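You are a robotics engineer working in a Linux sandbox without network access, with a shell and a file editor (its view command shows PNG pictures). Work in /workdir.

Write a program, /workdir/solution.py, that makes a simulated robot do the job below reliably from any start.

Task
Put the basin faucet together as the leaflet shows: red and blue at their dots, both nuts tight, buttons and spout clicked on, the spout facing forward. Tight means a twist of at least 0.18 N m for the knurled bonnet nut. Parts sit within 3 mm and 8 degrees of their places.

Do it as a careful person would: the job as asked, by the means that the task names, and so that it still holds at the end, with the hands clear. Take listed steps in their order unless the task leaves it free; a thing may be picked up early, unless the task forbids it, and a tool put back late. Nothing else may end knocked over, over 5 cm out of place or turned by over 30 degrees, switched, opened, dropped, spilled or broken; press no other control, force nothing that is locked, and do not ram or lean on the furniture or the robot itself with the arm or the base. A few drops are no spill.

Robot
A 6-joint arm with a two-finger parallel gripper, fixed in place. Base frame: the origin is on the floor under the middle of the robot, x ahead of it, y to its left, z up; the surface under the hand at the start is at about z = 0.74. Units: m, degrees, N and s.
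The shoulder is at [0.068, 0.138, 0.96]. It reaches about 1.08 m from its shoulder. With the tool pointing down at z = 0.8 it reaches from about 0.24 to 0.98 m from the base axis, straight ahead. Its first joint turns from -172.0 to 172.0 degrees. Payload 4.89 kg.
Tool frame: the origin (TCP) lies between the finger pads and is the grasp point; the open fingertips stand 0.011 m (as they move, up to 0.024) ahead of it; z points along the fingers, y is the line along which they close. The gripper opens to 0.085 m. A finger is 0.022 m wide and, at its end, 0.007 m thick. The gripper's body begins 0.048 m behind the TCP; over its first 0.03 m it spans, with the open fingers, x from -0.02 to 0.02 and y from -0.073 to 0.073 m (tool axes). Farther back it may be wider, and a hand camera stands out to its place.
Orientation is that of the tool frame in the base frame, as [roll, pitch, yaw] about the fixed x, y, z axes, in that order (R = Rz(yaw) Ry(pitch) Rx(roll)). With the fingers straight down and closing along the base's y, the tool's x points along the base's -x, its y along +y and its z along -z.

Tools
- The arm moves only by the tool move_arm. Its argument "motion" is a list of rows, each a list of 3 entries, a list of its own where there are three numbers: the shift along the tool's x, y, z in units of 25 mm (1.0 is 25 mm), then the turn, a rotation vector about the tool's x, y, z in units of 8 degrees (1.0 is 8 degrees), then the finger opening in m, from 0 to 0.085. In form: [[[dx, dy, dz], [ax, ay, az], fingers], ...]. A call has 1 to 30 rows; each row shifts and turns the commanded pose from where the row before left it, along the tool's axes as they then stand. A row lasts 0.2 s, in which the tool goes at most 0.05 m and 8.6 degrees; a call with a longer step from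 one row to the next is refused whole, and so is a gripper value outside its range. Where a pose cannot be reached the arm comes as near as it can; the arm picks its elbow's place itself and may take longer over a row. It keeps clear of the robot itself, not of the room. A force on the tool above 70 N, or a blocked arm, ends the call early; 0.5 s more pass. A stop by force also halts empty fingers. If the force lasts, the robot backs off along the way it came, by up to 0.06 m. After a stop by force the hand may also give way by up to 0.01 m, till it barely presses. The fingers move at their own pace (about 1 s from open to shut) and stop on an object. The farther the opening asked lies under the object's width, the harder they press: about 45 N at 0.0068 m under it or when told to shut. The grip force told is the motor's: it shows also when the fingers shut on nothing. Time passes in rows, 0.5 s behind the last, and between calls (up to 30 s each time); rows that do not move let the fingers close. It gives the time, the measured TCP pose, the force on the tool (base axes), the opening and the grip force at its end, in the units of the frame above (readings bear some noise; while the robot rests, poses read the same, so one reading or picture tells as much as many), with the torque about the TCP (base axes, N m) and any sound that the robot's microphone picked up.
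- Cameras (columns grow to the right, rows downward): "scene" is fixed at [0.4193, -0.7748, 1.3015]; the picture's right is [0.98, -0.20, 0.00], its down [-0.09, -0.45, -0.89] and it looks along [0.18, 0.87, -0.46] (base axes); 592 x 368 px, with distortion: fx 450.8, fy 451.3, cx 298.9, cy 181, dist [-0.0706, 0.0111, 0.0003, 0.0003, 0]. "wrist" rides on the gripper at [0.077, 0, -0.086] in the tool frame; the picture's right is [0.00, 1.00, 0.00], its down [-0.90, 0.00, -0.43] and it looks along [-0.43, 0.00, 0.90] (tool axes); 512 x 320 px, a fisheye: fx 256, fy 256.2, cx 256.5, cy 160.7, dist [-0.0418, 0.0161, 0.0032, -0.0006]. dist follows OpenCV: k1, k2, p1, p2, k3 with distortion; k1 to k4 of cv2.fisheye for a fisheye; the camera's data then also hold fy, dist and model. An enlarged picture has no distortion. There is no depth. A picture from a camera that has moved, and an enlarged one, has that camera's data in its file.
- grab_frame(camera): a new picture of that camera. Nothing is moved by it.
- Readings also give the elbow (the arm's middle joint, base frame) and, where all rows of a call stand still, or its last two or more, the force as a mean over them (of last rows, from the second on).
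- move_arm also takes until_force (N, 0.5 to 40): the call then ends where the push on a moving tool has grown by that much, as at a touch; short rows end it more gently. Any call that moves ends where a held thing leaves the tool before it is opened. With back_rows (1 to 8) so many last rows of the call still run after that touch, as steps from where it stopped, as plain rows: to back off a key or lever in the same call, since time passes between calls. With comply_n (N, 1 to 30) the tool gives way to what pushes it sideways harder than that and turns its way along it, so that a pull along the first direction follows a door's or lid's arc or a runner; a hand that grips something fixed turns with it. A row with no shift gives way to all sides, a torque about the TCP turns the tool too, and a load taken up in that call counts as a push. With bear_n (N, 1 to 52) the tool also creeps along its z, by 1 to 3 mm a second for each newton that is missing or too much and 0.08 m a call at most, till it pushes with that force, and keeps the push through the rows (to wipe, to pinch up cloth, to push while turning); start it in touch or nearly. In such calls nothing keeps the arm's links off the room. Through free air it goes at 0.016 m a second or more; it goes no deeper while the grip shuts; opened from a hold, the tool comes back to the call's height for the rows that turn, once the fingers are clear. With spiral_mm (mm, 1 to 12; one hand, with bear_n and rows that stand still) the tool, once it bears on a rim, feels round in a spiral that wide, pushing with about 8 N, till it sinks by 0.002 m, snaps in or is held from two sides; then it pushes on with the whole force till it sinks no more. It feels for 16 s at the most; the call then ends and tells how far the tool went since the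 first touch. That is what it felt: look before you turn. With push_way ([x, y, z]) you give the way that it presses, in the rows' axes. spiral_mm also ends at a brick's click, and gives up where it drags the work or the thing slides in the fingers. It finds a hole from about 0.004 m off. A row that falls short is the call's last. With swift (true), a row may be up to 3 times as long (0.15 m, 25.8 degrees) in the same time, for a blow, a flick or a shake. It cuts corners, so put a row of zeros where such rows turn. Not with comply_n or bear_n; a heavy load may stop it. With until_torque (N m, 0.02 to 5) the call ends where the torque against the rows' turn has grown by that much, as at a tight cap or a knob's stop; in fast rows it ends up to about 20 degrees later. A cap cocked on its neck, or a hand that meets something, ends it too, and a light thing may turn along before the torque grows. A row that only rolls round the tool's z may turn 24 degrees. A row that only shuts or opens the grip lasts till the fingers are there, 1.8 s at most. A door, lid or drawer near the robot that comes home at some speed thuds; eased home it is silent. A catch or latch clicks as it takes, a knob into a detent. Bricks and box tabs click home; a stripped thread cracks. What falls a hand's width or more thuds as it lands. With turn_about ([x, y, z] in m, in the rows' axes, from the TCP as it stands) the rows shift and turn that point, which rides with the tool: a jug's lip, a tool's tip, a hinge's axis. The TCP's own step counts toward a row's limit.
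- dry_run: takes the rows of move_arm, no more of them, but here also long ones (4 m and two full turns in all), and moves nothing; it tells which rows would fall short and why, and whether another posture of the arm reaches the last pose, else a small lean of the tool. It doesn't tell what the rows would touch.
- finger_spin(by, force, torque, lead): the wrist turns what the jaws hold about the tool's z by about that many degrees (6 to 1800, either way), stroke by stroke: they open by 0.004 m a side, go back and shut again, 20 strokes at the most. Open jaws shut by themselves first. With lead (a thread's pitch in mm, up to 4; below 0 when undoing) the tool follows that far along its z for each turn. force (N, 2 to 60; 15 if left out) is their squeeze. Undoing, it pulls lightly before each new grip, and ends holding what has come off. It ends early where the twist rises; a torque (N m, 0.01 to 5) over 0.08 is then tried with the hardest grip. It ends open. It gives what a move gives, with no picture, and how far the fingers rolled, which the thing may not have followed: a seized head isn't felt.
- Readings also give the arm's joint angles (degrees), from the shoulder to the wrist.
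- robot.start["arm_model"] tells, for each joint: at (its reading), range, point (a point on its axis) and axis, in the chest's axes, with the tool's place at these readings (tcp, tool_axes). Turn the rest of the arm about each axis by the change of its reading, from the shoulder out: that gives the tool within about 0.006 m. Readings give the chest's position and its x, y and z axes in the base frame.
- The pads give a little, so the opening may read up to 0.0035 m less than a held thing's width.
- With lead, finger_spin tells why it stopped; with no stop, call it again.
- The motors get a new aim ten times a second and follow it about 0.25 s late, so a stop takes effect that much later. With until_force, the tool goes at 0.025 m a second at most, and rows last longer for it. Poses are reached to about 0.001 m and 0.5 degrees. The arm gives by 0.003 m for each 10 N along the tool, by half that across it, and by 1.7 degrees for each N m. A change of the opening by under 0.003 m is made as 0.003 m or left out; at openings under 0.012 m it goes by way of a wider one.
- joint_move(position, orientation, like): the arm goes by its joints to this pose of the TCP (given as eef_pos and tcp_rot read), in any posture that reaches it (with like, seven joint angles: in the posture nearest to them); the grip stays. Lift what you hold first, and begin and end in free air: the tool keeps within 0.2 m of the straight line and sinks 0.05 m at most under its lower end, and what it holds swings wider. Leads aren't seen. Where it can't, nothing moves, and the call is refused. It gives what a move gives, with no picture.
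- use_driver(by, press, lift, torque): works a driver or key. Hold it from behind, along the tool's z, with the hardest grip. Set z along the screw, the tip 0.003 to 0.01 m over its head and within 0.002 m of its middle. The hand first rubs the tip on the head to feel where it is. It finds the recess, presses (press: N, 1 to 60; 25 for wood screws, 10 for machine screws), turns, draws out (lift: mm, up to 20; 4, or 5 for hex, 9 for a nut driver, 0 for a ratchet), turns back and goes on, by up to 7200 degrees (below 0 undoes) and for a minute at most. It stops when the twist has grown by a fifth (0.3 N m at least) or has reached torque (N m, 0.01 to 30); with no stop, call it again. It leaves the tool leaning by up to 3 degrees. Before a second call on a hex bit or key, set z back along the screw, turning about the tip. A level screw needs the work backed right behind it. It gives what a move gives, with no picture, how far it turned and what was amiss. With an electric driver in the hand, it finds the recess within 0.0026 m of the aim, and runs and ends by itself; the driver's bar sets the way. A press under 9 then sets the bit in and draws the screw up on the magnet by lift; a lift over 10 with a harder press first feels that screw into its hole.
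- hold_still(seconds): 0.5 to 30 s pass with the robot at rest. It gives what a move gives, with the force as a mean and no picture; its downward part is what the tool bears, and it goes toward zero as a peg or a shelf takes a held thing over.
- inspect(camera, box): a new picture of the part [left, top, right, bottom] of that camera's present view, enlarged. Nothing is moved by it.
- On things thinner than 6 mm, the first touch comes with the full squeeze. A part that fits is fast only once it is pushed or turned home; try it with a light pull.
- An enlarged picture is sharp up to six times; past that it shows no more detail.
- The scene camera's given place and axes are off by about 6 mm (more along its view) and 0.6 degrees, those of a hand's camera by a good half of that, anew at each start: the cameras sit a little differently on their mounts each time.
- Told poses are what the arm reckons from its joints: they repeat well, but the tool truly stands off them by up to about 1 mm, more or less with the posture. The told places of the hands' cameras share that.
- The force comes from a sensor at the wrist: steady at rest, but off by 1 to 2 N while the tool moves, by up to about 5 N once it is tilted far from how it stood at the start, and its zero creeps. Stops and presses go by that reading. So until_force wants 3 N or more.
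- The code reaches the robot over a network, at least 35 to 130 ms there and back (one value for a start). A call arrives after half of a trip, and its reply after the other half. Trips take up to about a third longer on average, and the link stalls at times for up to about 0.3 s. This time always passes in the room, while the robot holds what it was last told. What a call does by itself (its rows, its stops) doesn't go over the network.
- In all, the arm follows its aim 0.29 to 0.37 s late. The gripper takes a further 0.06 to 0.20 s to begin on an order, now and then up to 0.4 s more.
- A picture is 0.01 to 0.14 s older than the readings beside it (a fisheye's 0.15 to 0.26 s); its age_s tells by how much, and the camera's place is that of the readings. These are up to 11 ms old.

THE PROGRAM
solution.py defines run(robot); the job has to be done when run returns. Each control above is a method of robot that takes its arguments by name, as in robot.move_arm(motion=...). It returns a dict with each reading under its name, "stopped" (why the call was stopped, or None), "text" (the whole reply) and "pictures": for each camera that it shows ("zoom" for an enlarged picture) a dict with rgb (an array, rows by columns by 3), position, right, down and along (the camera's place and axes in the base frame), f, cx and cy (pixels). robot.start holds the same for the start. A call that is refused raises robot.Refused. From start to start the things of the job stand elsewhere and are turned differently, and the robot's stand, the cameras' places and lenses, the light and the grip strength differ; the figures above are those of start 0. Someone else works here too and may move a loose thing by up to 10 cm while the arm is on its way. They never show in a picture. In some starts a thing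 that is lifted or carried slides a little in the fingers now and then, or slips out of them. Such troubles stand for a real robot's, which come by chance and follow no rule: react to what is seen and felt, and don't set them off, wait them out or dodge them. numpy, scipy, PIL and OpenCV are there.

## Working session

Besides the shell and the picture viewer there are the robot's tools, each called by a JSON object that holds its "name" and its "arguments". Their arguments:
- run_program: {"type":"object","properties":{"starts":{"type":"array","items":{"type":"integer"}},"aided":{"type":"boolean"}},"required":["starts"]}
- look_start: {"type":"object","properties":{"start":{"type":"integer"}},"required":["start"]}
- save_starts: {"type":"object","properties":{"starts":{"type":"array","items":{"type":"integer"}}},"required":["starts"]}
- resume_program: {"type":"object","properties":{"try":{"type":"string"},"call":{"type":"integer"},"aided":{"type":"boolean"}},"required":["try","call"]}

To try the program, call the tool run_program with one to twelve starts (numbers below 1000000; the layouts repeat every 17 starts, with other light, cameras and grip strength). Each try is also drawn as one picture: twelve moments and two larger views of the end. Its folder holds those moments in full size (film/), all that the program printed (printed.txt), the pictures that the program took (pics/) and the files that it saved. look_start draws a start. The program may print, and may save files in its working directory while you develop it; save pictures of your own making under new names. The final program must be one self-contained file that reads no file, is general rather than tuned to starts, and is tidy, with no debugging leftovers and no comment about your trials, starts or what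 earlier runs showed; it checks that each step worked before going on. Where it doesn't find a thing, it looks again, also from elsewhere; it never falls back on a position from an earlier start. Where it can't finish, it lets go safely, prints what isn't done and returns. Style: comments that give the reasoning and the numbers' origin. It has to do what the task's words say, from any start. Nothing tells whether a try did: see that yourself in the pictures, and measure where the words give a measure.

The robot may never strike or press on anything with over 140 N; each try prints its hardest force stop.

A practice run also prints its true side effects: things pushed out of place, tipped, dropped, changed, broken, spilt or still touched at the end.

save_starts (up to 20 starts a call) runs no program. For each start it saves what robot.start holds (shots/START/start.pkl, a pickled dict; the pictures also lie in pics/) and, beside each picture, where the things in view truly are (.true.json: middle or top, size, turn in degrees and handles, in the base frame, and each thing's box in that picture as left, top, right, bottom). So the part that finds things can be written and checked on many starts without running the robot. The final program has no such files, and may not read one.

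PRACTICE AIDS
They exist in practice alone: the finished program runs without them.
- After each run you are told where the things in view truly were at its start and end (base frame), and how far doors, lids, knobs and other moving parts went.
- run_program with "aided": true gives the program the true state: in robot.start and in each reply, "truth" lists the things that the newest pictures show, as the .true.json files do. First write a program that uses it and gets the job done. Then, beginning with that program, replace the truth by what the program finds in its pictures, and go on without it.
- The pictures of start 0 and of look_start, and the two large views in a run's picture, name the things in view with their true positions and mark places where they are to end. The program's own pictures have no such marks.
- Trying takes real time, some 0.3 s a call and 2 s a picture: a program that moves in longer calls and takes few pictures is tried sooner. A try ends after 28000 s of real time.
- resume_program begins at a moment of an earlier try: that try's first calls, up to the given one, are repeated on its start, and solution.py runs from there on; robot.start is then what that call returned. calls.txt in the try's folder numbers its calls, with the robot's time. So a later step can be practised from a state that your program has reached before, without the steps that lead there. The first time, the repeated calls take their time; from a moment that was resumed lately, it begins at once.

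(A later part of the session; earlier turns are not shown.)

```bash
cd /workdir; cut -c1-210 runs/021_start7/printed.txt | head -150
```

```text
  26.2 #21 p7  base_guess: -> (0.791,<base [631.35 401.    30.  ] up1.00 yaw-31>) 
  65.4 #43 p14 find_base: ->  [629.63 399.99 -31.5 ] mount [-1.51  0.15 -0.84  3.72  3.07  1.8 ]
  93.4 #61 p20 search:rest ->  <rest [584.72 594.28  27.6 ] up1.00 yaw-17 err[-1.3 -1.7 -0.4]>
  93.4 #61 p20  find_spout: -> (0.755,<spout [657.36 550.48  11.73] up-0.05 yaw48 err[-2.6  0.5 -1.3]>) 
  93.4 #61 p20 search:spout ->  <spout [657.36 550.48  11.73] up-0.05 yaw48 err[-2.6  0.5 -1.3]>
  93.4 #61 p20 search:lift rod ->  <rod [504.99 619.07  52.65] up1.00 yaw-17 err[-1.  -0.9 -0.4]>
  93.4 #61 p20 search:hot cover ->  <cover [166.23 560.12  20.1 ] up1.00 yaw0 err[-0.8 -1.9  0.1]>
  93.4 #61 p20 search:cold cover ->  <cover [806.63 159.33  20.1 ] up1.00 yaw0 err[-2.4 -0.7  0.1]>
  93.4 #61 p20 search:hot nut ->  <nut [940.   390.73   7.7 ] up1.00 yaw0 err[-2.  -0.3 -0.3]>
  93.4 #61 p20 search:cold nut ->  <nut [384.77 522.58   7.7 ] up1.00 yaw0 err[-0.2 -0.4 -0.3]>
  93.4 #61 p20 search:hot cartridge ->  <cartridge [830.33 280.1   30.  ] up1.00 yaw28 err[-0.7  0.1 -0. ]>
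  93.4 #61 p20 search:cold cartridge ->  <cartridge [413.09 583.39  30.  ] up1.00 yaw53 err[ 0.1 -0.6 -0. ]>
  93.4 #61 p20 search:hot button ->  <button [462.6  531.18   5.4 ] up1.00 yaw-0 err[-0.4 -0.8 -0.6]>
  93.4 #61 p20 search:cold button ->  <button [827.57 392.51   5.4 ] up1.00 yaw-0 err[-1.4 -1.5 -0.6]>
  93.4 #61 p20 search:seal ->  <seal [878.88 326.26   4.  ] up1.00 yaw0 err[-2.1 -0.7 -0. ]>
  93.4 #61 p20 search:hot handle ->  <handle [394.47 729.22   7.7 ] up1.00 yaw45 err[-0.5 -1.8 -0.3]>
  93.4 #61 p20 search:cold handle ->  <handle [731.6  468.35   7.7 ] up1.00 yaw50 err[-0.4 -0.7 -0.3]>
==== hot cartridge #64 cpu 38
            fit refit (0.773,<cartridge [830.19 280.37  30.  ] up1.00 yaw63 err[-0.8  0.4 -0. ]>)
 137.7 #70 p23 confirm:hot cartridge -> True <cartridge [830.19 280.37  30.  ] up1.00 yaw63 err[-0.8  0.4 -0. ]>
 137.7 #70 p23 plan:hot cartridge -> Plan(0.07 w0.027 work [ 0.    0.   63.25] z[ 0.  0. -1.]) 
            fit close_on (0.821,<cartridge [830.44 280.66  30.  ] up1.00 yaw63 err[-0.6  0.7 -0. ]>)
 145.4 #74 p24  feel:7 -> False tip 39.5 F[0.5 0.2 0.9] w0.0268  
 147.4 #75 p24 close_on:hot cartridge ->  [ 0.17  0.   63.3 ] axis[  0.    0.  -57.3] <cartridge [830.32 280.63  30.  ] up1.00 yaw63 err[-0.7  0.6 -0. ]>
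 150.7 #76 p24 feel:14 -> False held@[233.66   3.15  49.3 ] F[-0.8  0.4 -0.7] w0.0092  
 156.5 #79 p25 check_held: -> 0.756 [ 1.61  0.23 63.3 ] axis[ -1.34  -0.08 -57.28] <cartridge [543.73 452.58  95.99] up1.00 yaw59 err[-1.3  0.6  2. ]>
 158.8 #81 p25 feel:4 -> False held@[-99.89   0.31  56.28] F[ 1.  -0.5  0.4] w0.0088  
 162.3 #85 p25 settle_on: ->  held@[-99.93   0.06  56.28] F[-0.4 -1.   0.7] w0.0088  
 163.5 #86 p25 feel:4 -> True held@[-100.17    0.37   53.18] F[ 0.9  0.1 -3.7] w0.0088 stopped in row 3: the force on the tool changed by as much as was asked; the commanded pose now lies on the row's line, as 
 180.7 #87 p25 bear:10 -> False held@[-100.24    1.17   39.88] F[ 1.  -0.1  7.4] w0.0088  
 181.6 #88 p25 unload: ->  held@[-100.35    1.05   39.88] F[ 0.  -0.8  4.8] w0.0088  
 182.7 #89 p25 feel:4 -> True held@[-100.3     0.86   39.18] F[ 1.2  0.4 -1. ] w0.0088 stopped in row 2: the force on the tool changed by as much as was asked; the commanded pose now lies on the row's line, as 
 185.3 #90 p25 bear:38 -> False held@[-99.72   1.18  32.38] F[-6.1 -3.7 36.5] w0.0088  
 188.0 #91 p25 bear:38 -> False held@[-99.77   1.26  32.38] F[-5.9 -3.9 36.4] w0.0088  
 188.9 #92 p25 unload: ->  held@[-99.77   1.04  32.38] F[-0.9 -0.3 13.5] w0.0088  
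 194.3 #94 p25  feel:12 -> False tip 114.9 F[ 0.8 -0.2 -0.5] w0.0268  
            fit check (0.686,<cartridge [544.9  452.39  65.16] up1.00 yaw149 err[-0.1 -0.6 -0.8]>)
 202.4 #100 p27 check:hot cartridge ->  0.69 [ -0.33   0.19   1.16  -0.17  -0.39 -89.01]
The hot cartridge is on.
==== cold cartridge #100 cpu 40
            fit refit (0.827,<cartridge [413.02 583.71  30.  ] up1.00 yaw131 err[ 0.  -0.3 -0. ]>)
 211.2 #106 p29 confirm:cold cartridge -> True <cartridge [413.02 583.71  30.  ] up1.00 yaw131 err[ 0.  -0.3 -0. ]>
 211.2 #106 p29 plan:cold cartridge -> Plan(0.11 w0.027 work [ 0.    0.   63.25] z[ 0.  0. -1.]) 
            fit close_on (0.833,<cartridge [413.07 583.53  30.  ] up1.00 yaw131 err[ 0.1 -0.5 -0. ]>)
 219.4 #110 p30  feel:7 -> False tip 39.9 F[ 0.5 -0.2  0.3] w0.0276  
 221.4 #111 p30 close_on:cold cartridge ->  [-0.55  0.   63.5 ] axis[  0.    0.  -57.3] <cartridge [412.72 583.53  30.  ] up1.00 yaw131 err[-0.3 -0.5  0. ]>
            !! move_arm None stopped in row 12: the held thing left the tool; the commanded pose is now the measured one
The cold cartridge: the part left the fingers.
 228.6 #114 p30  feel:12 -> False tip 134.3 F[ 0.4 -0.4  0. ] w0.0124  
 228.6 #114 p30 recover:cold cartridge ->  tip 134.3 F[ 0.4 -0.4  0. ] w0.0124  
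 252.3 #129 p35 search:cold cartridge ->  <cartridge [361.76 544.81   7.24] up-0.18 yaw45 err[-1.2 -1.2 -0.8]>
            fit refit (0.848,<cartridge [361.64 545.06   7.77] up-0.17 yaw14 err[-1.4 -0.9 -0.2]>)
 269.4 #135 p37 confirm:cold cartridge -> True <cartridge [361.64 545.06   7.77] up-0.17 yaw14 err[-1.4 -0.9 -0.2]>
 269.4 #135 p37  plan:cold cartridge ->  
 269.4 #135 p37  plan:cold cartridge ->  
 269.4 #135 p37  plan:cold cartridge ->  
 269.4 #135 p37  plan:cold cartridge ->  
 269.4 #135 p37  plan:cold cartridge ->  
 269.4 #135 p37  plan:cold cartridge ->  
 269.4 #135 p37  plan:cold cartridge -> Plan(1.95 w0.017 other [-21.85   0.    45.37] z[ 0.99 -0.    0.13]) 
            fit close_on (0.872,<cartridge [361.61 545.42   7.77] up-0.17 yaw14 err[-1.4 -0.6 -0.2]>)
 280.2 #139 p38   feel:7 -> False tip 2.8 F[-0.3 -0.4  0.9] w0.0164  
 281.4 #140 p38  close_on:cold cartridge ->  [-47.81  -0.    16.01] axis[56.81  0.    7.48] <cartridge [362.04 544.43   7.82] up-0.17 yaw14 err[-1.  -1.6 -0.2]>
 285.0 #141 p38  feel:14 -> False held@[-306.88   20.57   58.78] F[-0.5 -0.7 -0.1] w0.0088  
 289.4 #144 p39  check_held: -> 0.655 [-48.13  -0.01  16.37] axis[56.85 -0.    7.18] <cartridge [242.03 704.11  38.85] up0.01 yaw-87 err[-1.  -0.9 -1.2]>
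 292.2 #146 p39  feel:4 -> True held@[-489.77   86.35    8.69] F[ 0.6 -0.5  0.4] w0.0088 stopped in row 5: the force on the tool changed by as much as was asked; the commanded pose now lies on the row's line, a
 296.6 #148 p39   feel:12 -> False tip 56.8 F[ 1.1 -0.7 -0.2] w0.0168  
 296.6 #148 p39 set_aside:cold cartridge ->  
            fit refit (0.747,<cartridge [239.35 705.36   8.71] up0.01 yaw-120 err[ 0.3 -1.6 -1.3]>)
 304.5 #154 p41 confirm:cold cartridge -> True <cartridge [239.35 705.36   8.71] up0.01 yaw-120 err[ 0.3 -1.6 -1.3]>
 304.5 #154 p41  plan:cold cartridge -> Plan(2.44 w0.038 other [-19.5    0.    22.83] z[ 0.87 -0.   -0.5 ]) 
            fit close_on (0.752,<cartridge [239.48 706.11   8.71] up0.01 yaw-120 err[ 0.5 -0.9 -1.3]>)
 312.2 #158 p42   feel:7 -> False tip 5.4 F[0.4 1.8 1.2] w0.0384  
 314.3 #159 p42  close_on:cold cartridge ->  [-9.58 -0.   27.79] axis[ 49.62   0.   -28.65] <cartridge [239.15 705.48   8.7 ] up0.01 yaw-119 err[ 0.2 -1.5 -1.3]>
 317.8 #160 p42  feel:14 -> False held@[-494.     86.18   58.39] F[0.2 1.5 0.2] w0.02  
 323.6 #163 p43  check_held: -> 0.443 [-10.18   0.1   27.48] axis[ 49.87  -0.01 -28.21] <cartridge [237.52 704.41  59.61] up1.00 yaw-180 err[-0.5 -0.6 -0.4]>
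 326.4 #165 p43  feel:4 -> True held@[-493.17   54.61   -0.26] F[ 0.6 -1.4 -1. ] w0.02 stopped in row 5: the force on the tool changed by as much as was asked; the commanded pose now lies on the row's line, as 
 330.9 #167 p43   feel:12 -> False tip 23.3 F[ 0.6 -1.  -1.5] w0.038  
 330.9 #167 p43 set_aside:cold cartridge ->  
            fit refit (0.807,<cartridge [237.28 703.82  30.  ] up1.00 yaw-155 err[-0.7 -0.2 -0. ]>)
 340.8 #173 p45 confirm:cold cartridge -> True <cartridge [237.28 703.82  30.  ] up1.00 yaw-155 err[-0.7 -0.2 -0. ]>
 340.8 #173 p45 plan:cold cartridge -> Plan(0.05 w0.027 work [ 0.    0.   63.25] z[ 0.  0. -1.]) 
            fit close_on (0.863,<cartridge [237.44 703.87  30.  ] up1.00 yaw-155 err[-0.6 -0.1 -0. ]>)
 348.3 #177 p46  feel:7 -> False tip 39.2 F[0.3 0.2 1.1] w0.0268  
 350.4 #178 p46 close_on:cold cartridge ->  [ 0.08  0.   63.  ] axis[  0.    0.  -57.3] <cartridge [236.97 704.22  30.  ] up1.00 yaw-155 err[-1.   0.2  0. ]>
 353.6 #179 p46 feel:14 -> False held@[-493.51   53.74   49.4 ] F[ 0.3 -0.1 -0.5] w0.0092  
 362.7 #183 p47 check_held: -> 0.81 [-0.85 -0.01 62.98] axis[  0.15   0.08 -57.3 ] <cartridge [716.42 347.09  95.72] up1.00 yaw148 err[-0.6  0.1 -0.3]>
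 365.0 #185 p47 feel:4 -> False held@[100.5   -0.22  57.12] F[0.  0.  0.4] w0.0092  
 365.9 #186 p47 settle_on: ->  held@[100.5   -0.22  57.32] F[ 0.  -0.1  0.2] w0.0092  
 367.3 #187 p47 feel:4 -> True held@[100.88   0.13  51.32] F[0.6 0.4 0.3] w0.0092 stopped in row 4: the force on the tool changed by as much as was asked; the commanded pose now lies on the row's line, as far 
 369.9 #188 p47 bear:38 -> False held@[101.69   0.63  32.72] F[-5.9 -1.6 38.1] w0.0088  
 372.7 #189 p47 bear:38 -> False held@[101.69   0.63  32.72] F[-5.4 -1.4 36.1] w0.0088  
 373.7 #190 p47 unload: ->  held@[101.48   0.5   32.83] F[ 3.1  0.4 16.1] w0.0088  
 378.7 #192 p47  feel:12 -> False tip 113.7 F[ 0.  -0.2 -0.5] w0.0268  
            fit check (0.686,<cartridge [715.41 347.35  64.57] up1.00 yaw150 err[-0.6 -0.6 -1.4]>)
 386.9 #198 p49 check:cold cartridge ->  0.69 [  0.02   0.61   0.57  -0.1    0.01 -88.87]
The cold cartridge is on.
==== hot nut #198 cpu 59
            fit refit (0.758,<nut [941.37 391.36   7.7 ] up1.00 yaw-0 err[-0.6  0.4 -0.3]>)
 398.1 #204 p51 confirm:hot nut -> True <nut [941.37 391.36   7.7 ] up1.00 yaw-0 err[-0.6  0.4 -0.3]>
 398.1 #204 p51 plan:hot nut ->  
 398.1 #204 p51  plan:hot nut -> Plan(0.74 w0.054 other [ 1.19  0.   26.91] z[ 0.26  0.   -0.97]) 
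            fit close_on (0.899,<nut [940.83 391.69   7.7 ] up1.00 yaw-0 err[-1.2  0.7 -0.3]>)
 405.8 #208 p52   feel:7 -> False tip 6.6 F[-0.1  0.   2. ] w0.0544  
 407.8 #209 p52  close_on:hot nut ->  [ 7.91  0.   25.52] axis[-14.83   0.   -55.35] <nut [941.4 390.6   7.7] up1.00 yaw-0 err[-0.6 -0.4 -0.3]>
 411.3 #210 p52  feel:14 -> False held@[270.64 155.44  50.4 ] F[1.  0.2 0. ] w0.0364  
 417.9 #213 p53  check_held: -> 0.897 [ 8.49 -0.07 25.86] axis[-15.82   0.02 -55.07] <nut [657.06 175.53  36.82] up1.00 yaw-0 err[-0.9  0.5 -0.2]>
 420.7 #215 p53  feel:4 -> True held@[ 141.41 -177.18    0.1 ] F[-0.1  0.3  1.3] w0.036 stopped in row 5: the force on the tool changed by as much as was asked; the commanded pose now lies on the row's line, as
 425.2 #217 p53   feel:12 -> False tip 54.8 F[-0.8  0.5  0.4] w0.0544  
 425.2 #217 p53 set_aside:hot nut ->  
            fit refit (0.782,<nut [658.2  175.05   7.7 ] up1.00 yaw0 err[-0.8  0.  -0.3]>)
 433.1 #223 p55 confirm:hot nut -> True <nut [658.2  175.05   7.7 ] up1.00 yaw0 err[-0.8  0.  -0.3]>
 433.1 #223 p55 plan:hot nut -> Plan(0.59 w0.054 work [ 0.    0.   25.78] z[ 0.  0. -1.]) 
            fit close_on (0.889,<nut [657.79 175.39   7.7 ] up1.00 yaw0 err[-1.2  0.4 -0.3]>)
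 445.3 #227 p56  feel:7 -> False tip 6.6 F[ 0.  -0.3  1.5] w0.0544  
 447.4 #228 p56 close_on:hot nut ->  [-0.   0.  27.1] axis[  0.    0.  -57.3] <nut [658.2  174.73   7.7 ] up1.00 yaw-0 err[-0.8 -0.3 -0.3]>
 450.6 #229 p56 feel:14 -> False held@[ 141.76 -177.22   49.  ] F[-0.3  0.6  0. ] w0.036  
 456.2 #232 p57 check_held: -> 0.878 [ 0.74  0.06 27.02] axis[ -1.14  -0.01 -57.29] <nut [543.74 451.9  112.17] up1.00 yaw28 err[-0.3 -0.1 -0.8]>
 460.2 #234 p57 feel:4 -> False held@[-100.16    0.01   61.97] F[-0.4  0.   0.6] w0.036  
 461.0 #235 p57 settle_on: ->  held@[-100.16    0.01   62.37] F[-0.2 -0.4  0. ] w0.036  
 462.7 #236 p57 feel:4 -> True held@[-100.35    0.13   49.27] F[-0.5 -0.2  1. ] w0.036 stopped in row 5: the force on the tool changed by as much as was asked; the commanded pose now lies on the row's line, as 
            spin [0.5442, 0.452, 0.8128] 1050.0 None None
            spin [0.544, 0.4525, 0.8136] 10.0 the twist at the wrist rose to the torque asked for None
 554.1 #239 p57  feel:12 -> False tip 103.2 F[-0.4  0.1  0. ] w0.0536  
 554.1 #239 p57 screw_down:hot nut,Plan(0.59 w0.054 work [ 0.    0. ->  tip 103.2 F[-0.4  0.1  0. ] w0.0536  
            fit check (0.886,<nut [544.46 452.13  51.81] up1.00 yaw-122 err[-0.5 -0.9 -1.2]>)
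 561.9 #245 p59 check:hot nut ->  0.89 [ 0.24  0.2  -0.89  0.5  -1.44 -0.03]
The hot nut is on.
==== cold nut #245 cpu 68
            fit refit (0.825,<nut [384.93 523.1    7.7 ] up1.00 yaw0 err[-0.1  0.1 -0.3]>)
 570.3 #251 p61 confirm:cold nut -> True <nut [384.93 523.1    7.7 ] up1.00 yaw0 err[-0.1  0.1 -0.3]>
 570.3 #251 p61 plan:cold nut -> Plan(0.55 w0.054 work [ 0.    0.   25.78] z[ 0.  0. -1.]) 
            fit close_on (0.887,<nut [384.74 523.09   7.7 ] up1.00 yaw0 err[-0.3  0.1 -0.3]>)
 582.2 #255 p62  feel:7 -> False tip 6.6 F[-0.2 -0.5  0.9] w0.0544  
 584.3 #256 p62 close_on:cold nut ->  [ 0.12  0.   26.7 ] axis[  0.    0.  -57.3] <nut [384.79 523.28   7.7 ] up1.00 yaw0 err[-0.2  0.3 -0.3]>
 587.5 #257 p62 feel:14 -> False held@[-272.99  -22.77   49.  ] F[-0.6 -0.1 -0.4] w0.0352  
 593.9 #260 p63 check_held: -> 0.856 [ 0.44  0.09 26.88] axis[ -1.05   0.01 -57.29] <nut [714.74 347.58 110.82] up1.00 yaw-31 err[-0.3  0.6 -0.2]>
 597.9 #262 p63 feel:4 -> False held@[100.39  -0.04  61.71] F[ 0.4 -0.1 -0.1] w0.0352  
 603.0 #268 p63 settle_on: ->  held@[100.29   0.13  62.01] F[0.2 0.2 0.4] w0.0352  
 604.7 #269 p63 feel:4 -> True held@[99.7   0.13 49.41] F[-0.4  0.2  0.4] w0.0352 stopped in row 5: the force on the tool changed by as much as was asked; the commanded pose now lies on the row's line, as f
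            spin [0.7146, 0.348, 0.8123] 1050.0 None None
            spin [0.7147, 0.348, 0.8125] 20.0 the twist at the wrist rose to the torque asked for None
 696.9 #272 p63  feel:12 -> False tip 102.0 F[-0.6  0.1 -0.1] w0.0536  
 696.9 #272 p63 screw_down:cold nut,Plan(0.55 w0.054 work [ 0.    0 ->  tip 102.0 F[-0.6  0.1 -0.1] w0.0536  
            fit check (0.897,<nut [714.96 347.86  51.76] up1.00 yaw-121 err[-0.  -0.1 -1.2]>)
 704.5 #278 p65 check:cold nut ->  0.90 [-0.04 -0.11 -0.93 -0.73 -0.77 -0.  ]
The cold nut is on.
==== hot cover #278 cpu 74
            fit refit (0.768,<cover [166.49 561.86  20.1 ] up1.00 yaw0 err[-0.5 -0.1  0.1]>)
 715.9 #284 p67 confirm:hot cover -> True <cover [166.49 561.86  20.1 ] up1.00 yaw0 err[-0.5 -0.1  0.1]>
```

```bash
cd /workdir; cut -c1-190 runs/021_start7/printed.txt | sed -n '151,400p' | grep -v "fit close_on\|fit refit\|plan:"
```

```text
 725.7 #288 p68  feel:7 -> False tip 26.4 F[-0.8  0.2  0.6] w0.0624  
 727.7 #289 p68 close_on:hot cover ->  [-0.38  0.   44.4 ] axis[  0.    0.  -57.3] <cover [166.17 562.    20.1 ] up1.00 yaw-0 err[-0.8 -0.   0.1]>
 731.0 #290 p68 feel:14 -> False held@[-479.65 -103.38   49.5 ] F[ 0.  -0.1 -0.5] w0.0436  
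 737.6 #293 p69 check_held: -> 0.887 [ 0.28  0.06 44.17] axis[ -0.56   0.05 -57.3 ] <cover [543.66 452.31 124.52] up1.00 yaw-32 err[-0.3  0.3 -0.5]>
 741.3 #295 p69 feel:4 -> False held@[-100.23    0.24   63.32] F[ 0.3  0.5 -0.2] w0.0436  
 746.5 #301 p69 settle_on: ->  held@[-100.28    0.33   64.02] F[ 0.6  0.2 -0.3] w0.0436  
 749.4 #302 p69 feel:4 -> True held@[-100.28    0.33   30.12] F[-0.3  0.3  0.9] w0.0436 stopped in row 10: the force on the tool changed by as much as was asked; the commanded pose now lies 
 753.9 #304 p69  feel:12 -> False tip 105.9 F[-0.1  0.4  0.3] w0.0628  
            fit check (0.825,<cover [544.87 452.9   49.94] up1.00 yaw-32 err[-0.1 -0.1 -0.1]>)
 761.7 #310 p71 check:hot cover ->  0.82 [-0.91 -0.02 -0.16 -0.01  0.41 89.01]
The hot cover is on.
==== cold cover #310 cpu 78
 770.7 #316 p73 confirm:cold cover -> True <cover [808.02 160.07  20.1 ] up1.00 yaw0 err[-1.   0.1  0.1]>
 780.1 #320 p74  feel:7 -> False tip 24.7 F[-0.7 -0.3  0.7] w0.0624  
 782.2 #321 p74 close_on:cold cover ->  [ 0.28  0.   43.  ] axis[  0.    0.  -57.3] <cover [808.06 160.12  20.1 ] up1.00 yaw-0 err[-0.9  0.1  0.1]>
 785.4 #322 p74 feel:14 -> False held@[ 277.36 -111.23   49.2 ] F[ 0.3 -0.2 -0.4] w0.0428  
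 790.2 #325 p75 check_held: -> 0.828 [ 0.7   0.12 42.97] axis[ -0.81   0.09 -57.29] <cover [714.96 347.43 123.13] up1.00 yaw28 err[-1.   0.4 -0.9]>
 794.0 #327 p75 feel:4 -> False held@[100.34  -0.2   63.03] F[-1.  -0.2  0.8] w0.0428  
 799.2 #333 p75 settle_on: ->  held@[99.2   0.51 63.63] F[-0.3  0.2  0.1] w0.0428  
 802.1 #334 p75 feel:4 -> True held@[99.58  0.28 30.13] F[-0.3  0.4  0.8] w0.0428 stopped in row 10: the force on the tool changed by as much as was asked; the commanded pose now lies on the
 806.6 #336 p75  feel:12 -> False tip 104.7 F[-0.3  0.2  0.3] w0.062  
            fit check (0.797,<cover [714.56 348.11  50.13] up1.00 yaw28 err[-0.4  0.1  0.1]>)
 815.0 #342 p77 check:cold cover ->  0.80 [  0.05  -0.56   0.03  -0.81   0.09 149.82]
The cold cover is on.
==== hot handle #342 cpu 82
 825.0 #348 p79 confirm:hot handle -> True <handle [394.94 730.13   7.7 ] up1.00 yaw45 err[-0.1 -0.9 -0.3]>
 833.4 #352 p80  feel:7 -> False tip 5.7 F[ 0.3 -0.5  0.9] w0.0748  
 835.4 #353 p80 close_on:hot handle ->  [-0.36  0.   21.5 ] axis[  0.    0.  -57.3] <handle [395.47 730.69   7.7 ] up1.00 yaw45 err[ 0.5 -0.3 -0.3]>
 838.7 #354 p80 feel:14 -> False held@[-372.49  159.51   49.  ] F[-0.3 -0.4  0.7] w0.0568  
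 844.5 #357 p81 check_held: -> 0.808 [ 0.49 -0.01 21.53] axis[ -1.53   0.01 -57.28] <handle [543.8  452.38 110.26] up1.00 yaw59 err[-1.2  0.4  0.3]>
 847.1 #359 p81 feel:4 -> False held@[-100.42    0.06   88.76] F[1.  0.3 0.8] w0.0568  
 850.5 #363 p81 settle_on: ->  held@[-99.79  -0.02  88.96] F[-0.2 -0.2  0.3] w0.0568  
 851.6 #364 p81 feel:4 -> True held@[-100.08    0.27   88.56] F[0.1 0.9 0.2] w0.0568 stopped in row 2: the force on the tool changed by as much as was asked; the commanded pose now lies on t
            !! move_arm None stopped in row 10: it sank and bears again, or is held from two sides; the commanded pose is now the measured one
 857.7 #365 p81 bear:10 -> False held@[-100.8     0.99   72.96] F[-0.1 -1.4  0.8] w0.0568 stopped in row 10: it sank and bears again, or is held from two sides; the commanded pose is now the
 858.5 #366 p81 unload: ->  held@[-100.78    0.91   72.96] F[ 0.  -1.   0.7] w0.0568  
 859.4 #367 p81 feel:4 -> False held@[-100.78    0.95   72.96] F[-0.4 -0.4  3.4] w0.0568  
 863.9 #369 p81  feel:12 -> False tip 127.7 F[ 0.6  0.1 -0.2] w0.0748  
            fit check (0.759,<handle [544.91 453.21  80.09] up1.00 yaw-32 err[-0.1  0.2 -0.9]>)
 872.1 #375 p83 check:hot handle ->  0.76 [-1.08 -0.19 -1.   -1.02  0.59 89.89]
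The hot handle is on.
==== cold handle #375 cpu 85
 881.2 #381 p85 confirm:cold handle -> True <handle [732.   468.33   7.7 ] up1.00 yaw50 err[ 0.  -0.7 -0.3]>
 889.8 #385 p86  feel:7 -> False tip 6.2 F[0.2 0.  0.6] w0.0748  
The cold handle: the fingers did not close on it.
 895.4 #388 p86  feel:12 -> False tip 51.2 F[-0.7  0.   0.2] w0.06  
 895.4 #388 p86 recover:cold handle ->  tip 51.2 F[-0.7  0.   0.2] w0.06  
 903.8 #394 p88 confirm:cold handle -> False <handle [732.   468.33   7.7 ] up1.00 yaw50 err[ 0.  -0.7 -0.3]>
 927.2 #409 p93 search:cold handle ->  <handle [751.98 422.19   7.7 ] up1.00 yaw55 err[-1.   0.2 -0.3]>
 939.9 #415 p95 confirm:cold handle -> True <handle [751.88 421.89   7.7 ] up1.00 yaw55 err[-1.1 -0.1 -0.3]>
 954.5 #420 p96  feel:7 -> False tip 7.3 F[-0.1 -0.3  0.5] w0.0748  
 956.5 #421 p96 close_on:cold handle ->  [ 0.39  0.   22.2 ] axis[  0.    0.  -57.3] <handle [752.09 421.71   7.7 ] up1.00 yaw55 err[-0.9 -0.3 -0.3]>
 959.8 #422 p96 feel:14 -> False held@[92.63 82.6  48.9 ] F[-1.  -0.5 -0.7] w0.0568  
 963.6 #425 p97 check_held: -> 0.801 [ 1.02  0.23 22.44] axis[ -1.97  -0.01 -57.27] <handle [715.3  347.42 111.05] up1.00 yaw58 err[-0.7  0.4 -0.9]>
 966.1 #427 p97 feel:4 -> False held@[99.79  0.26 89.24] F[ 0.6 -0.2  0.2] w0.0568  
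 969.3 #430 p97 settle_on: ->  held@[99.92 -0.06 88.94] F[ 1.1  3.1 -0.5] w0.0568  
 970.9 #431 p97 feel:4 -> True held@[100.17   0.02  79.04] F[ 0.  -0.6  1.2] w0.0568 stopped in row 5: the force on the tool changed by as much as was asked; the commanded pose now lies on t
            !! move_arm None stopped in row 10: it sank and bears again, or is held from two sides; the commanded pose is now the measured one
 975.7 #432 p97 bear:10 -> False held@[100.69   0.75  78.84] F[-3.2 -1.9  2. ] w0.0568 stopped in row 10: it sank and bears again, or is held from two sides; the commanded pose is now the me
 976.6 #433 p97 unload: ->  held@[100.74   0.73  78.84] F[-1.1 -1.1  0.1] w0.0568  
 977.7 #434 p97 feel:4 -> True held@[100.65   0.68  78.84] F[-0.6 -0.7  0.2] w0.0568 stopped in row 2: the force on the tool changed by as much as was asked; the commanded pose now lies on t
The cold handle: it does not go on.
 978.5 #435 p97  unload: ->  held@[100.65   0.68  78.84] F[-0.6 -0.7  0.4] w0.0568  
 981.8 #436 p97  feel:14 -> False held@[ 99.82  -0.07 128.44] F[-0.6 -0.4 -0.2] w0.0568  
 986.6 #439 p98  check_held: -> 0.523 [ 0.78  0.06 22.57] axis[ -1.05   0.   -57.29] <handle [612.83 203.6   36.32] up1.00 yaw58 err[-0.2 -0.4  5.3]>
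 989.1 #441 p98  feel:4 -> True held@[  88.44 -175.24    6.02] F[-0.9 -0.4  1.5] w0.0568 stopped in row 4: the force on the tool changed by as much as was asked; the commanded pose now lies 
 993.6 #443 p98   feel:12 -> False tip 61.8 F[-0.4 -0.1  0.6] w0.0696  
 993.6 #443 p98 recover:cold handle ->  tip 61.8 F[-0.4 -0.1  0.6] w0.0696  
1002.0 #449 p100 confirm:cold handle -> True <handle [613.48 203.87   7.79] up1.00 yaw59 err[-0.5 -0.1 -0.2]>
1010.3 #453 p101  feel:7 -> False tip 7.5 F[0.2 0.6 0.7] w0.0752  
1012.3 #454 p101 close_on:cold handle ->  [-0.43  0.   22.11] axis[  0.    0.  -57.3] <handle [613.97 203.55   7.79] up1.00 yaw59 err[-0.  -0.4 -0.2]>
1015.6 #455 p101 feel:14 -> False held@[  89.   -175.31   49.29] F[-0.7 -0.2 -0.2] w0.0568  
1020.2 #458 p102 check_held: -> 0.802 [ 0.6   0.05 22.16] axis[ -2.25   0.06 -57.26] <handle [715.42 348.19 111.84] up1.00 yaw59 err[-0.6  0.2 -0.2]>
1022.8 #460 p102 feel:4 -> False held@[100.2    0.59  89.34] F[-0.5 -0.6 -0.2] w0.0568  
1028.0 #466 p102 settle_on: ->  held@[99.81 -0.22 89.64] F[-0.4 -0.4 -0.6] w0.0568  
1029.6 #467 p102 feel:4 -> True held@[99.86  0.28 79.04] F[ 0.7 -0.1 -1.2] w0.0568 stopped in row 5: the force on the tool changed by as much as was asked; the commanded pose now lies on the
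            !! move_arm None stopped in row 10: it sank and bears again, or is held from two sides; the commanded pose is now the measured one
1035.8 #468 p102 bear:10 -> False held@[100.29   1.16  72.54] F[-1.3 -1.2 -0.6] w0.0568 stopped in row 10: it sank and bears again, or is held from two sides; the commanded pose is now the m
1036.6 #469 p102 unload: ->  held@[100.39   1.17  72.54] F[-1.4 -0.8 -0.3] w0.0568  
1037.5 #470 p102 feel:4 -> False held@[100.43   1.17  72.54] F[-0.7 -0.7  2.2] w0.0568  
1042.0 #472 p102  feel:12 -> False tip 127.6 F[-0.3 -0.6 -0.4] w0.0748  
            fit check (0.755,<handle [715.46 348.05  80.26] up1.00 yaw59 err[-0.5  0.  -0.7]>)
1050.2 #478 p104 check:cold handle ->  0.75 [  -0.64    0.12   -0.84   -0.92   -2.38 -179.29]
The cold handle is on.
==== hot button #478 cpu 100
1059.5 #484 p106 confirm:hot button -> True <button [462.77 531.49   5.4 ] up1.00 yaw0 err[-0.2 -0.5 -0.6]>
1069.7 #488 p107  feel:7 -> False tip 3.7 F[0.1 0.  0.4] w0.0364  
1071.7 #489 p107 close_on:hot button ->  [ 0.1  0.  26.5] axis[  0.    0.  -57.3] <button [462.04 531.29   5.4 ] up1.00 yaw-0 err[-1.  -0.7 -0.6]>
1075.0 #490 p107 feel:14 -> False held@[-211.43   24.43   49.2 ] F[-0.6  0.   0.2] w0.018  
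1079.0 #493 p108 check_held: -> 0.712 [ 0.05  0.11 26.46] axis[  0.24   0.   -57.3 ] <button [544.54 452.09 111.04] up1.00 yaw-31 err[-0.5  0.1  0. ]>
1081.1 #495 p108 feel:4 -> False held@[-99.72  -0.13  98.14] F[ 0.5 -0.4  0.7] w0.018  
1082.0 #496 p108 settle_on: ->  held@[-99.72  -0.13  98.24] F[ 0.6 -0.4  0.9] w0.018  
1083.4 #497 p108 feel:4 -> True held@[-99.69   0.    90.94] F[-0.4 -0.4  1.2] w0.018 stopped in row 3: the force on the tool changed by as much as was asked; the commanded pose now lies on t
1086.1 #498 p108 bear:24 -> False held@[-99.39   0.9   85.44] F[-2.2 -0.9 22.6] w0.0176  
1088.7 #499 p108 bear:24 -> False held@[-99.39   0.9   85.44] F[-2.4 -1.7 24.4] w0.0176  
1091.4 #500 p108 bear:36 -> False held@[-99.39   0.93  85.34] F[-5.  -3.6 37. ] w0.0176  
1094.0 #501 p108 bear:46 -> False held@[-99.4    0.96  85.24] F[-7.5 -4.9 45.3] w0.0176  
1096.7 #502 p108 bear:52 -> False held@[-99.4    0.96  85.24] F[-8.7 -5.9 51.4] w0.0176  
1099.4 #503 p108 bear:52 -> False held@[-99.4    0.96  85.24] F[-8.7 -6.1 51.6] w0.0176  
1100.2 #504 p108 unload: ->  held@[-99.64   0.79  85.34] F[ 2.5  1.8 18.5] w0.0176  
1105.2 #506 p108  feel:12 -> False tip 129.6 F[ 0.1 -0.9  0. ] w0.0356  
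No click from the hot button.
            fit check (0.889,<button [544.84 452.56  96.29] up1.00 yaw-32 err[-0.2 -0.4 -0.7]>)
1113.5 #512 p110 check:hot button ->  0.89 [-0.59  0.21  0.89  0.44  0.77 89.01]
The hot button is on.
==== cold button #512 cpu 105
1123.4 #518 p112 confirm:cold button -> True <button [828.77 393.51   5.4 ] up1.00 yaw-0 err[-0.2 -0.5 -0.6]>
1133.8 #522 p113  feel:7 -> False tip 2.4 F[-0.5  0.   0.9] w0.0364  
1135.8 #523 p113 close_on:cold button ->  [-0.34  0.   25.3 ] axis[  0.    0.  -57.3] <button [829.02 393.58   5.4 ] up1.00 yaw-0 err[ 0.  -0.4 -0.6]>
1139.0 #524 p113 feel:14 -> False held@[173.5  98.7  49. ] F[-0.5  0.1  0. ] w0.018  
1143.0 #527 p114 check_held: -> 0.727 [-0.13  0.08 25.3 ] axis[ -0.02   0.01 -57.3 ] <button [715.87 347.98 109.5 ] up1.00 yaw-2 err[-0.1 -0.  -0.5]>
1145.2 #529 p114 feel:4 -> False held@[100.46  -0.25  96.6 ] F[-0.6  0.1  0.5] w0.018  
1150.3 #535 p114 settle_on: ->  held@[99.68  0.45 96.9 ] F[-0.3 -0.4  0.2] w0.018  
            !! move_arm snap stopped in row 3: the force on the tool changed by as much as was asked; the commanded pose now lies on the row's line, as far along as the tool got
1151.6 #536 p114 feel:4 -> True held@[100.32   0.37  89.8 ] F[ 3.5  2.1 -6.7] w0.018 stopped in row 3: the force on the tool changed by as much as was asked; the commanded pose now lies on t
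1154.3 #537 p114 bear:24 -> False held@[100.57   0.37  86.5 ] F[-3.6  0.  23.6] w0.0176  
1157.0 #538 p114 bear:24 -> False held@[100.57   0.37  86.5 ] F[-3.5 -0.1 23.6] w0.0176  
1159.6 #539 p114 bear:36 -> False held@[100.6    0.41  86.4 ] F[-6.5 -1.  35.4] w0.0176  
1162.3 #540 p114 bear:46 -> False held@[100.6    0.41  86.4 ] F[-9.  -1.8 46.9] w0.0176  
1165.0 #541 p114 bear:52 -> False held@[100.69   0.46  86.4 ] F[-10.2  -2.3  52.9] w0.0176  
1167.6 #542 p114 bear:52 -> False held@[100.69   0.46  86.4 ] F[-10.3  -2.6  52.9] w0.0176  
1168.5 #543 p114 unload: ->  held@[100.55   0.32  86.4 ] F[ 1.5  0.2 21. ] w0.0176  
1173.8 #545 p114  feel:12 -> False tip 127.3 F[-0.7 -0.9  0.3] w0.0356  
No click from the cold button.
            fit check (0.878,<button [715.44 347.53  95.35] up1.00 yaw-2 err[-0.6 -0.5  0.4]>)
1182.1 #551 p116 check:cold button ->  0.88 [ -0.15   0.57  -0.05   0.36   0.35 119.93]
The cold button is on.
==== seal #551 cpu 109
1191.1 #557 p118 confirm:seal -> True <seal [880.22 326.59   4.  ] up1.00 yaw-0 err[-0.8 -0.4 -0. ]>
1205.1 #561 p119  feel:7 -> False tip 3.3 F[ 0.2 -0.9  1. ] w0.0492  
1206.8 #562 p119 close_on:seal ->  [-0.11  0.   25.  ] axis[  0.    0.  -57.3] <seal [880.14 326.55   4.  ] up1.00 yaw0 err[-0.9 -0.4 -0. ]>
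1210.0 #563 p119 feel:14 -> False held@[251.95  68.39  49.6 ] F[-0.4 -0.6 -0.2] w0.0228  
1216.0 #566 p120 check_held: -> 0.532 [ 0.42  0.05 25.02] axis[  0.46   0.01 -57.3 ] <seal [626.5  395.64  75.38] up1.00 yaw-1 err[-0.5  0.6  0.4]>
1218.3 #568 p120 feel:4 -> False held@[ 0.01 -6.68 62.89] F[-0.3  0.   0.9] w0.0228  
1223.5 #574 p120 settle_on: ->  held@[ 0.19 -5.63 62.99] F[-0.5 -0.3  0.4] w0.0228  
1224.4 #575 p120 feel:3 -> False held@[ 0.27 -5.58 60.39] F[-0.7 -0.2  1.5] w0.0228  
1233.8 #585 p120 settle_on: ->  tip 76.3 F[-0.2 -0.1  0.5] w0.0216  
1235.5 #586 p120 feel:5 -> True tip 63.1 F[ 0.2 -0.1  0.8] w0.0216 stopped in row 6: the force on the tool changed by as much as was asked; the commanded pose now lies on the row's line, as 
1238.8 #587 p120 bear:20 -> False tip 41.8 F[-4.8 -1.9 18. ] w0.0216  
            !! move_arm None stopped in row 1: the held thing left the tool; the commanded pose is now the measured one
The seal: the part left the fingers.
1244.4 #590 p120  feel:12 -> False tip 91.9 F[-0.3 -0.3 -0.6] w0.0312  
1244.4 #590 p120 recover:seal ->  tip 91.9 F[-0.3 -0.3 -0.6] w0.0312  
The seal: no place to look from.
1249.3 #592 p120  feel:12 -> False tip 142.1 F[-0.2 -0.7  0.7] w0.0412  
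1249.3 #592 p120 recover:seal ->  tip 142.1 F[-0.2 -0.7  0.7] w0.0412  
The seal: no place to look from.
1254.0 #594 p120  feel:12 -> False tip 193.2 F[0.1 0.7 0.3] w0.0512  
1254.0 #594 p120 recover:seal ->  tip 193.2 F[0.1 0.7 0.3] w0.0512  
The seal: no place to look from.
1258.6 #596 p120  feel:12 -> False tip 245.0 F[-0.3 -0.5 -0.2] w0.0612  
1258.6 #596 p120 recover:seal ->  tip 245.0 F[-0.3 -0.5 -0.2] w0.0612  
The seal: no place to look from.
1263.5 #598 p120  feel:12 -> False tip 296.7 F[ 0.1  0.3 -0.1] w0.0712  
1263.5 #598 p120 recover:seal ->  tip 296.7 F[ 0.1  0.3 -0.1] w0.0712  
Stopped: the seal could not be put on. Not done: spout, lift rod, seal
END mounted 10 t 1263.5 calls 598 pics 120 cpu 118
```

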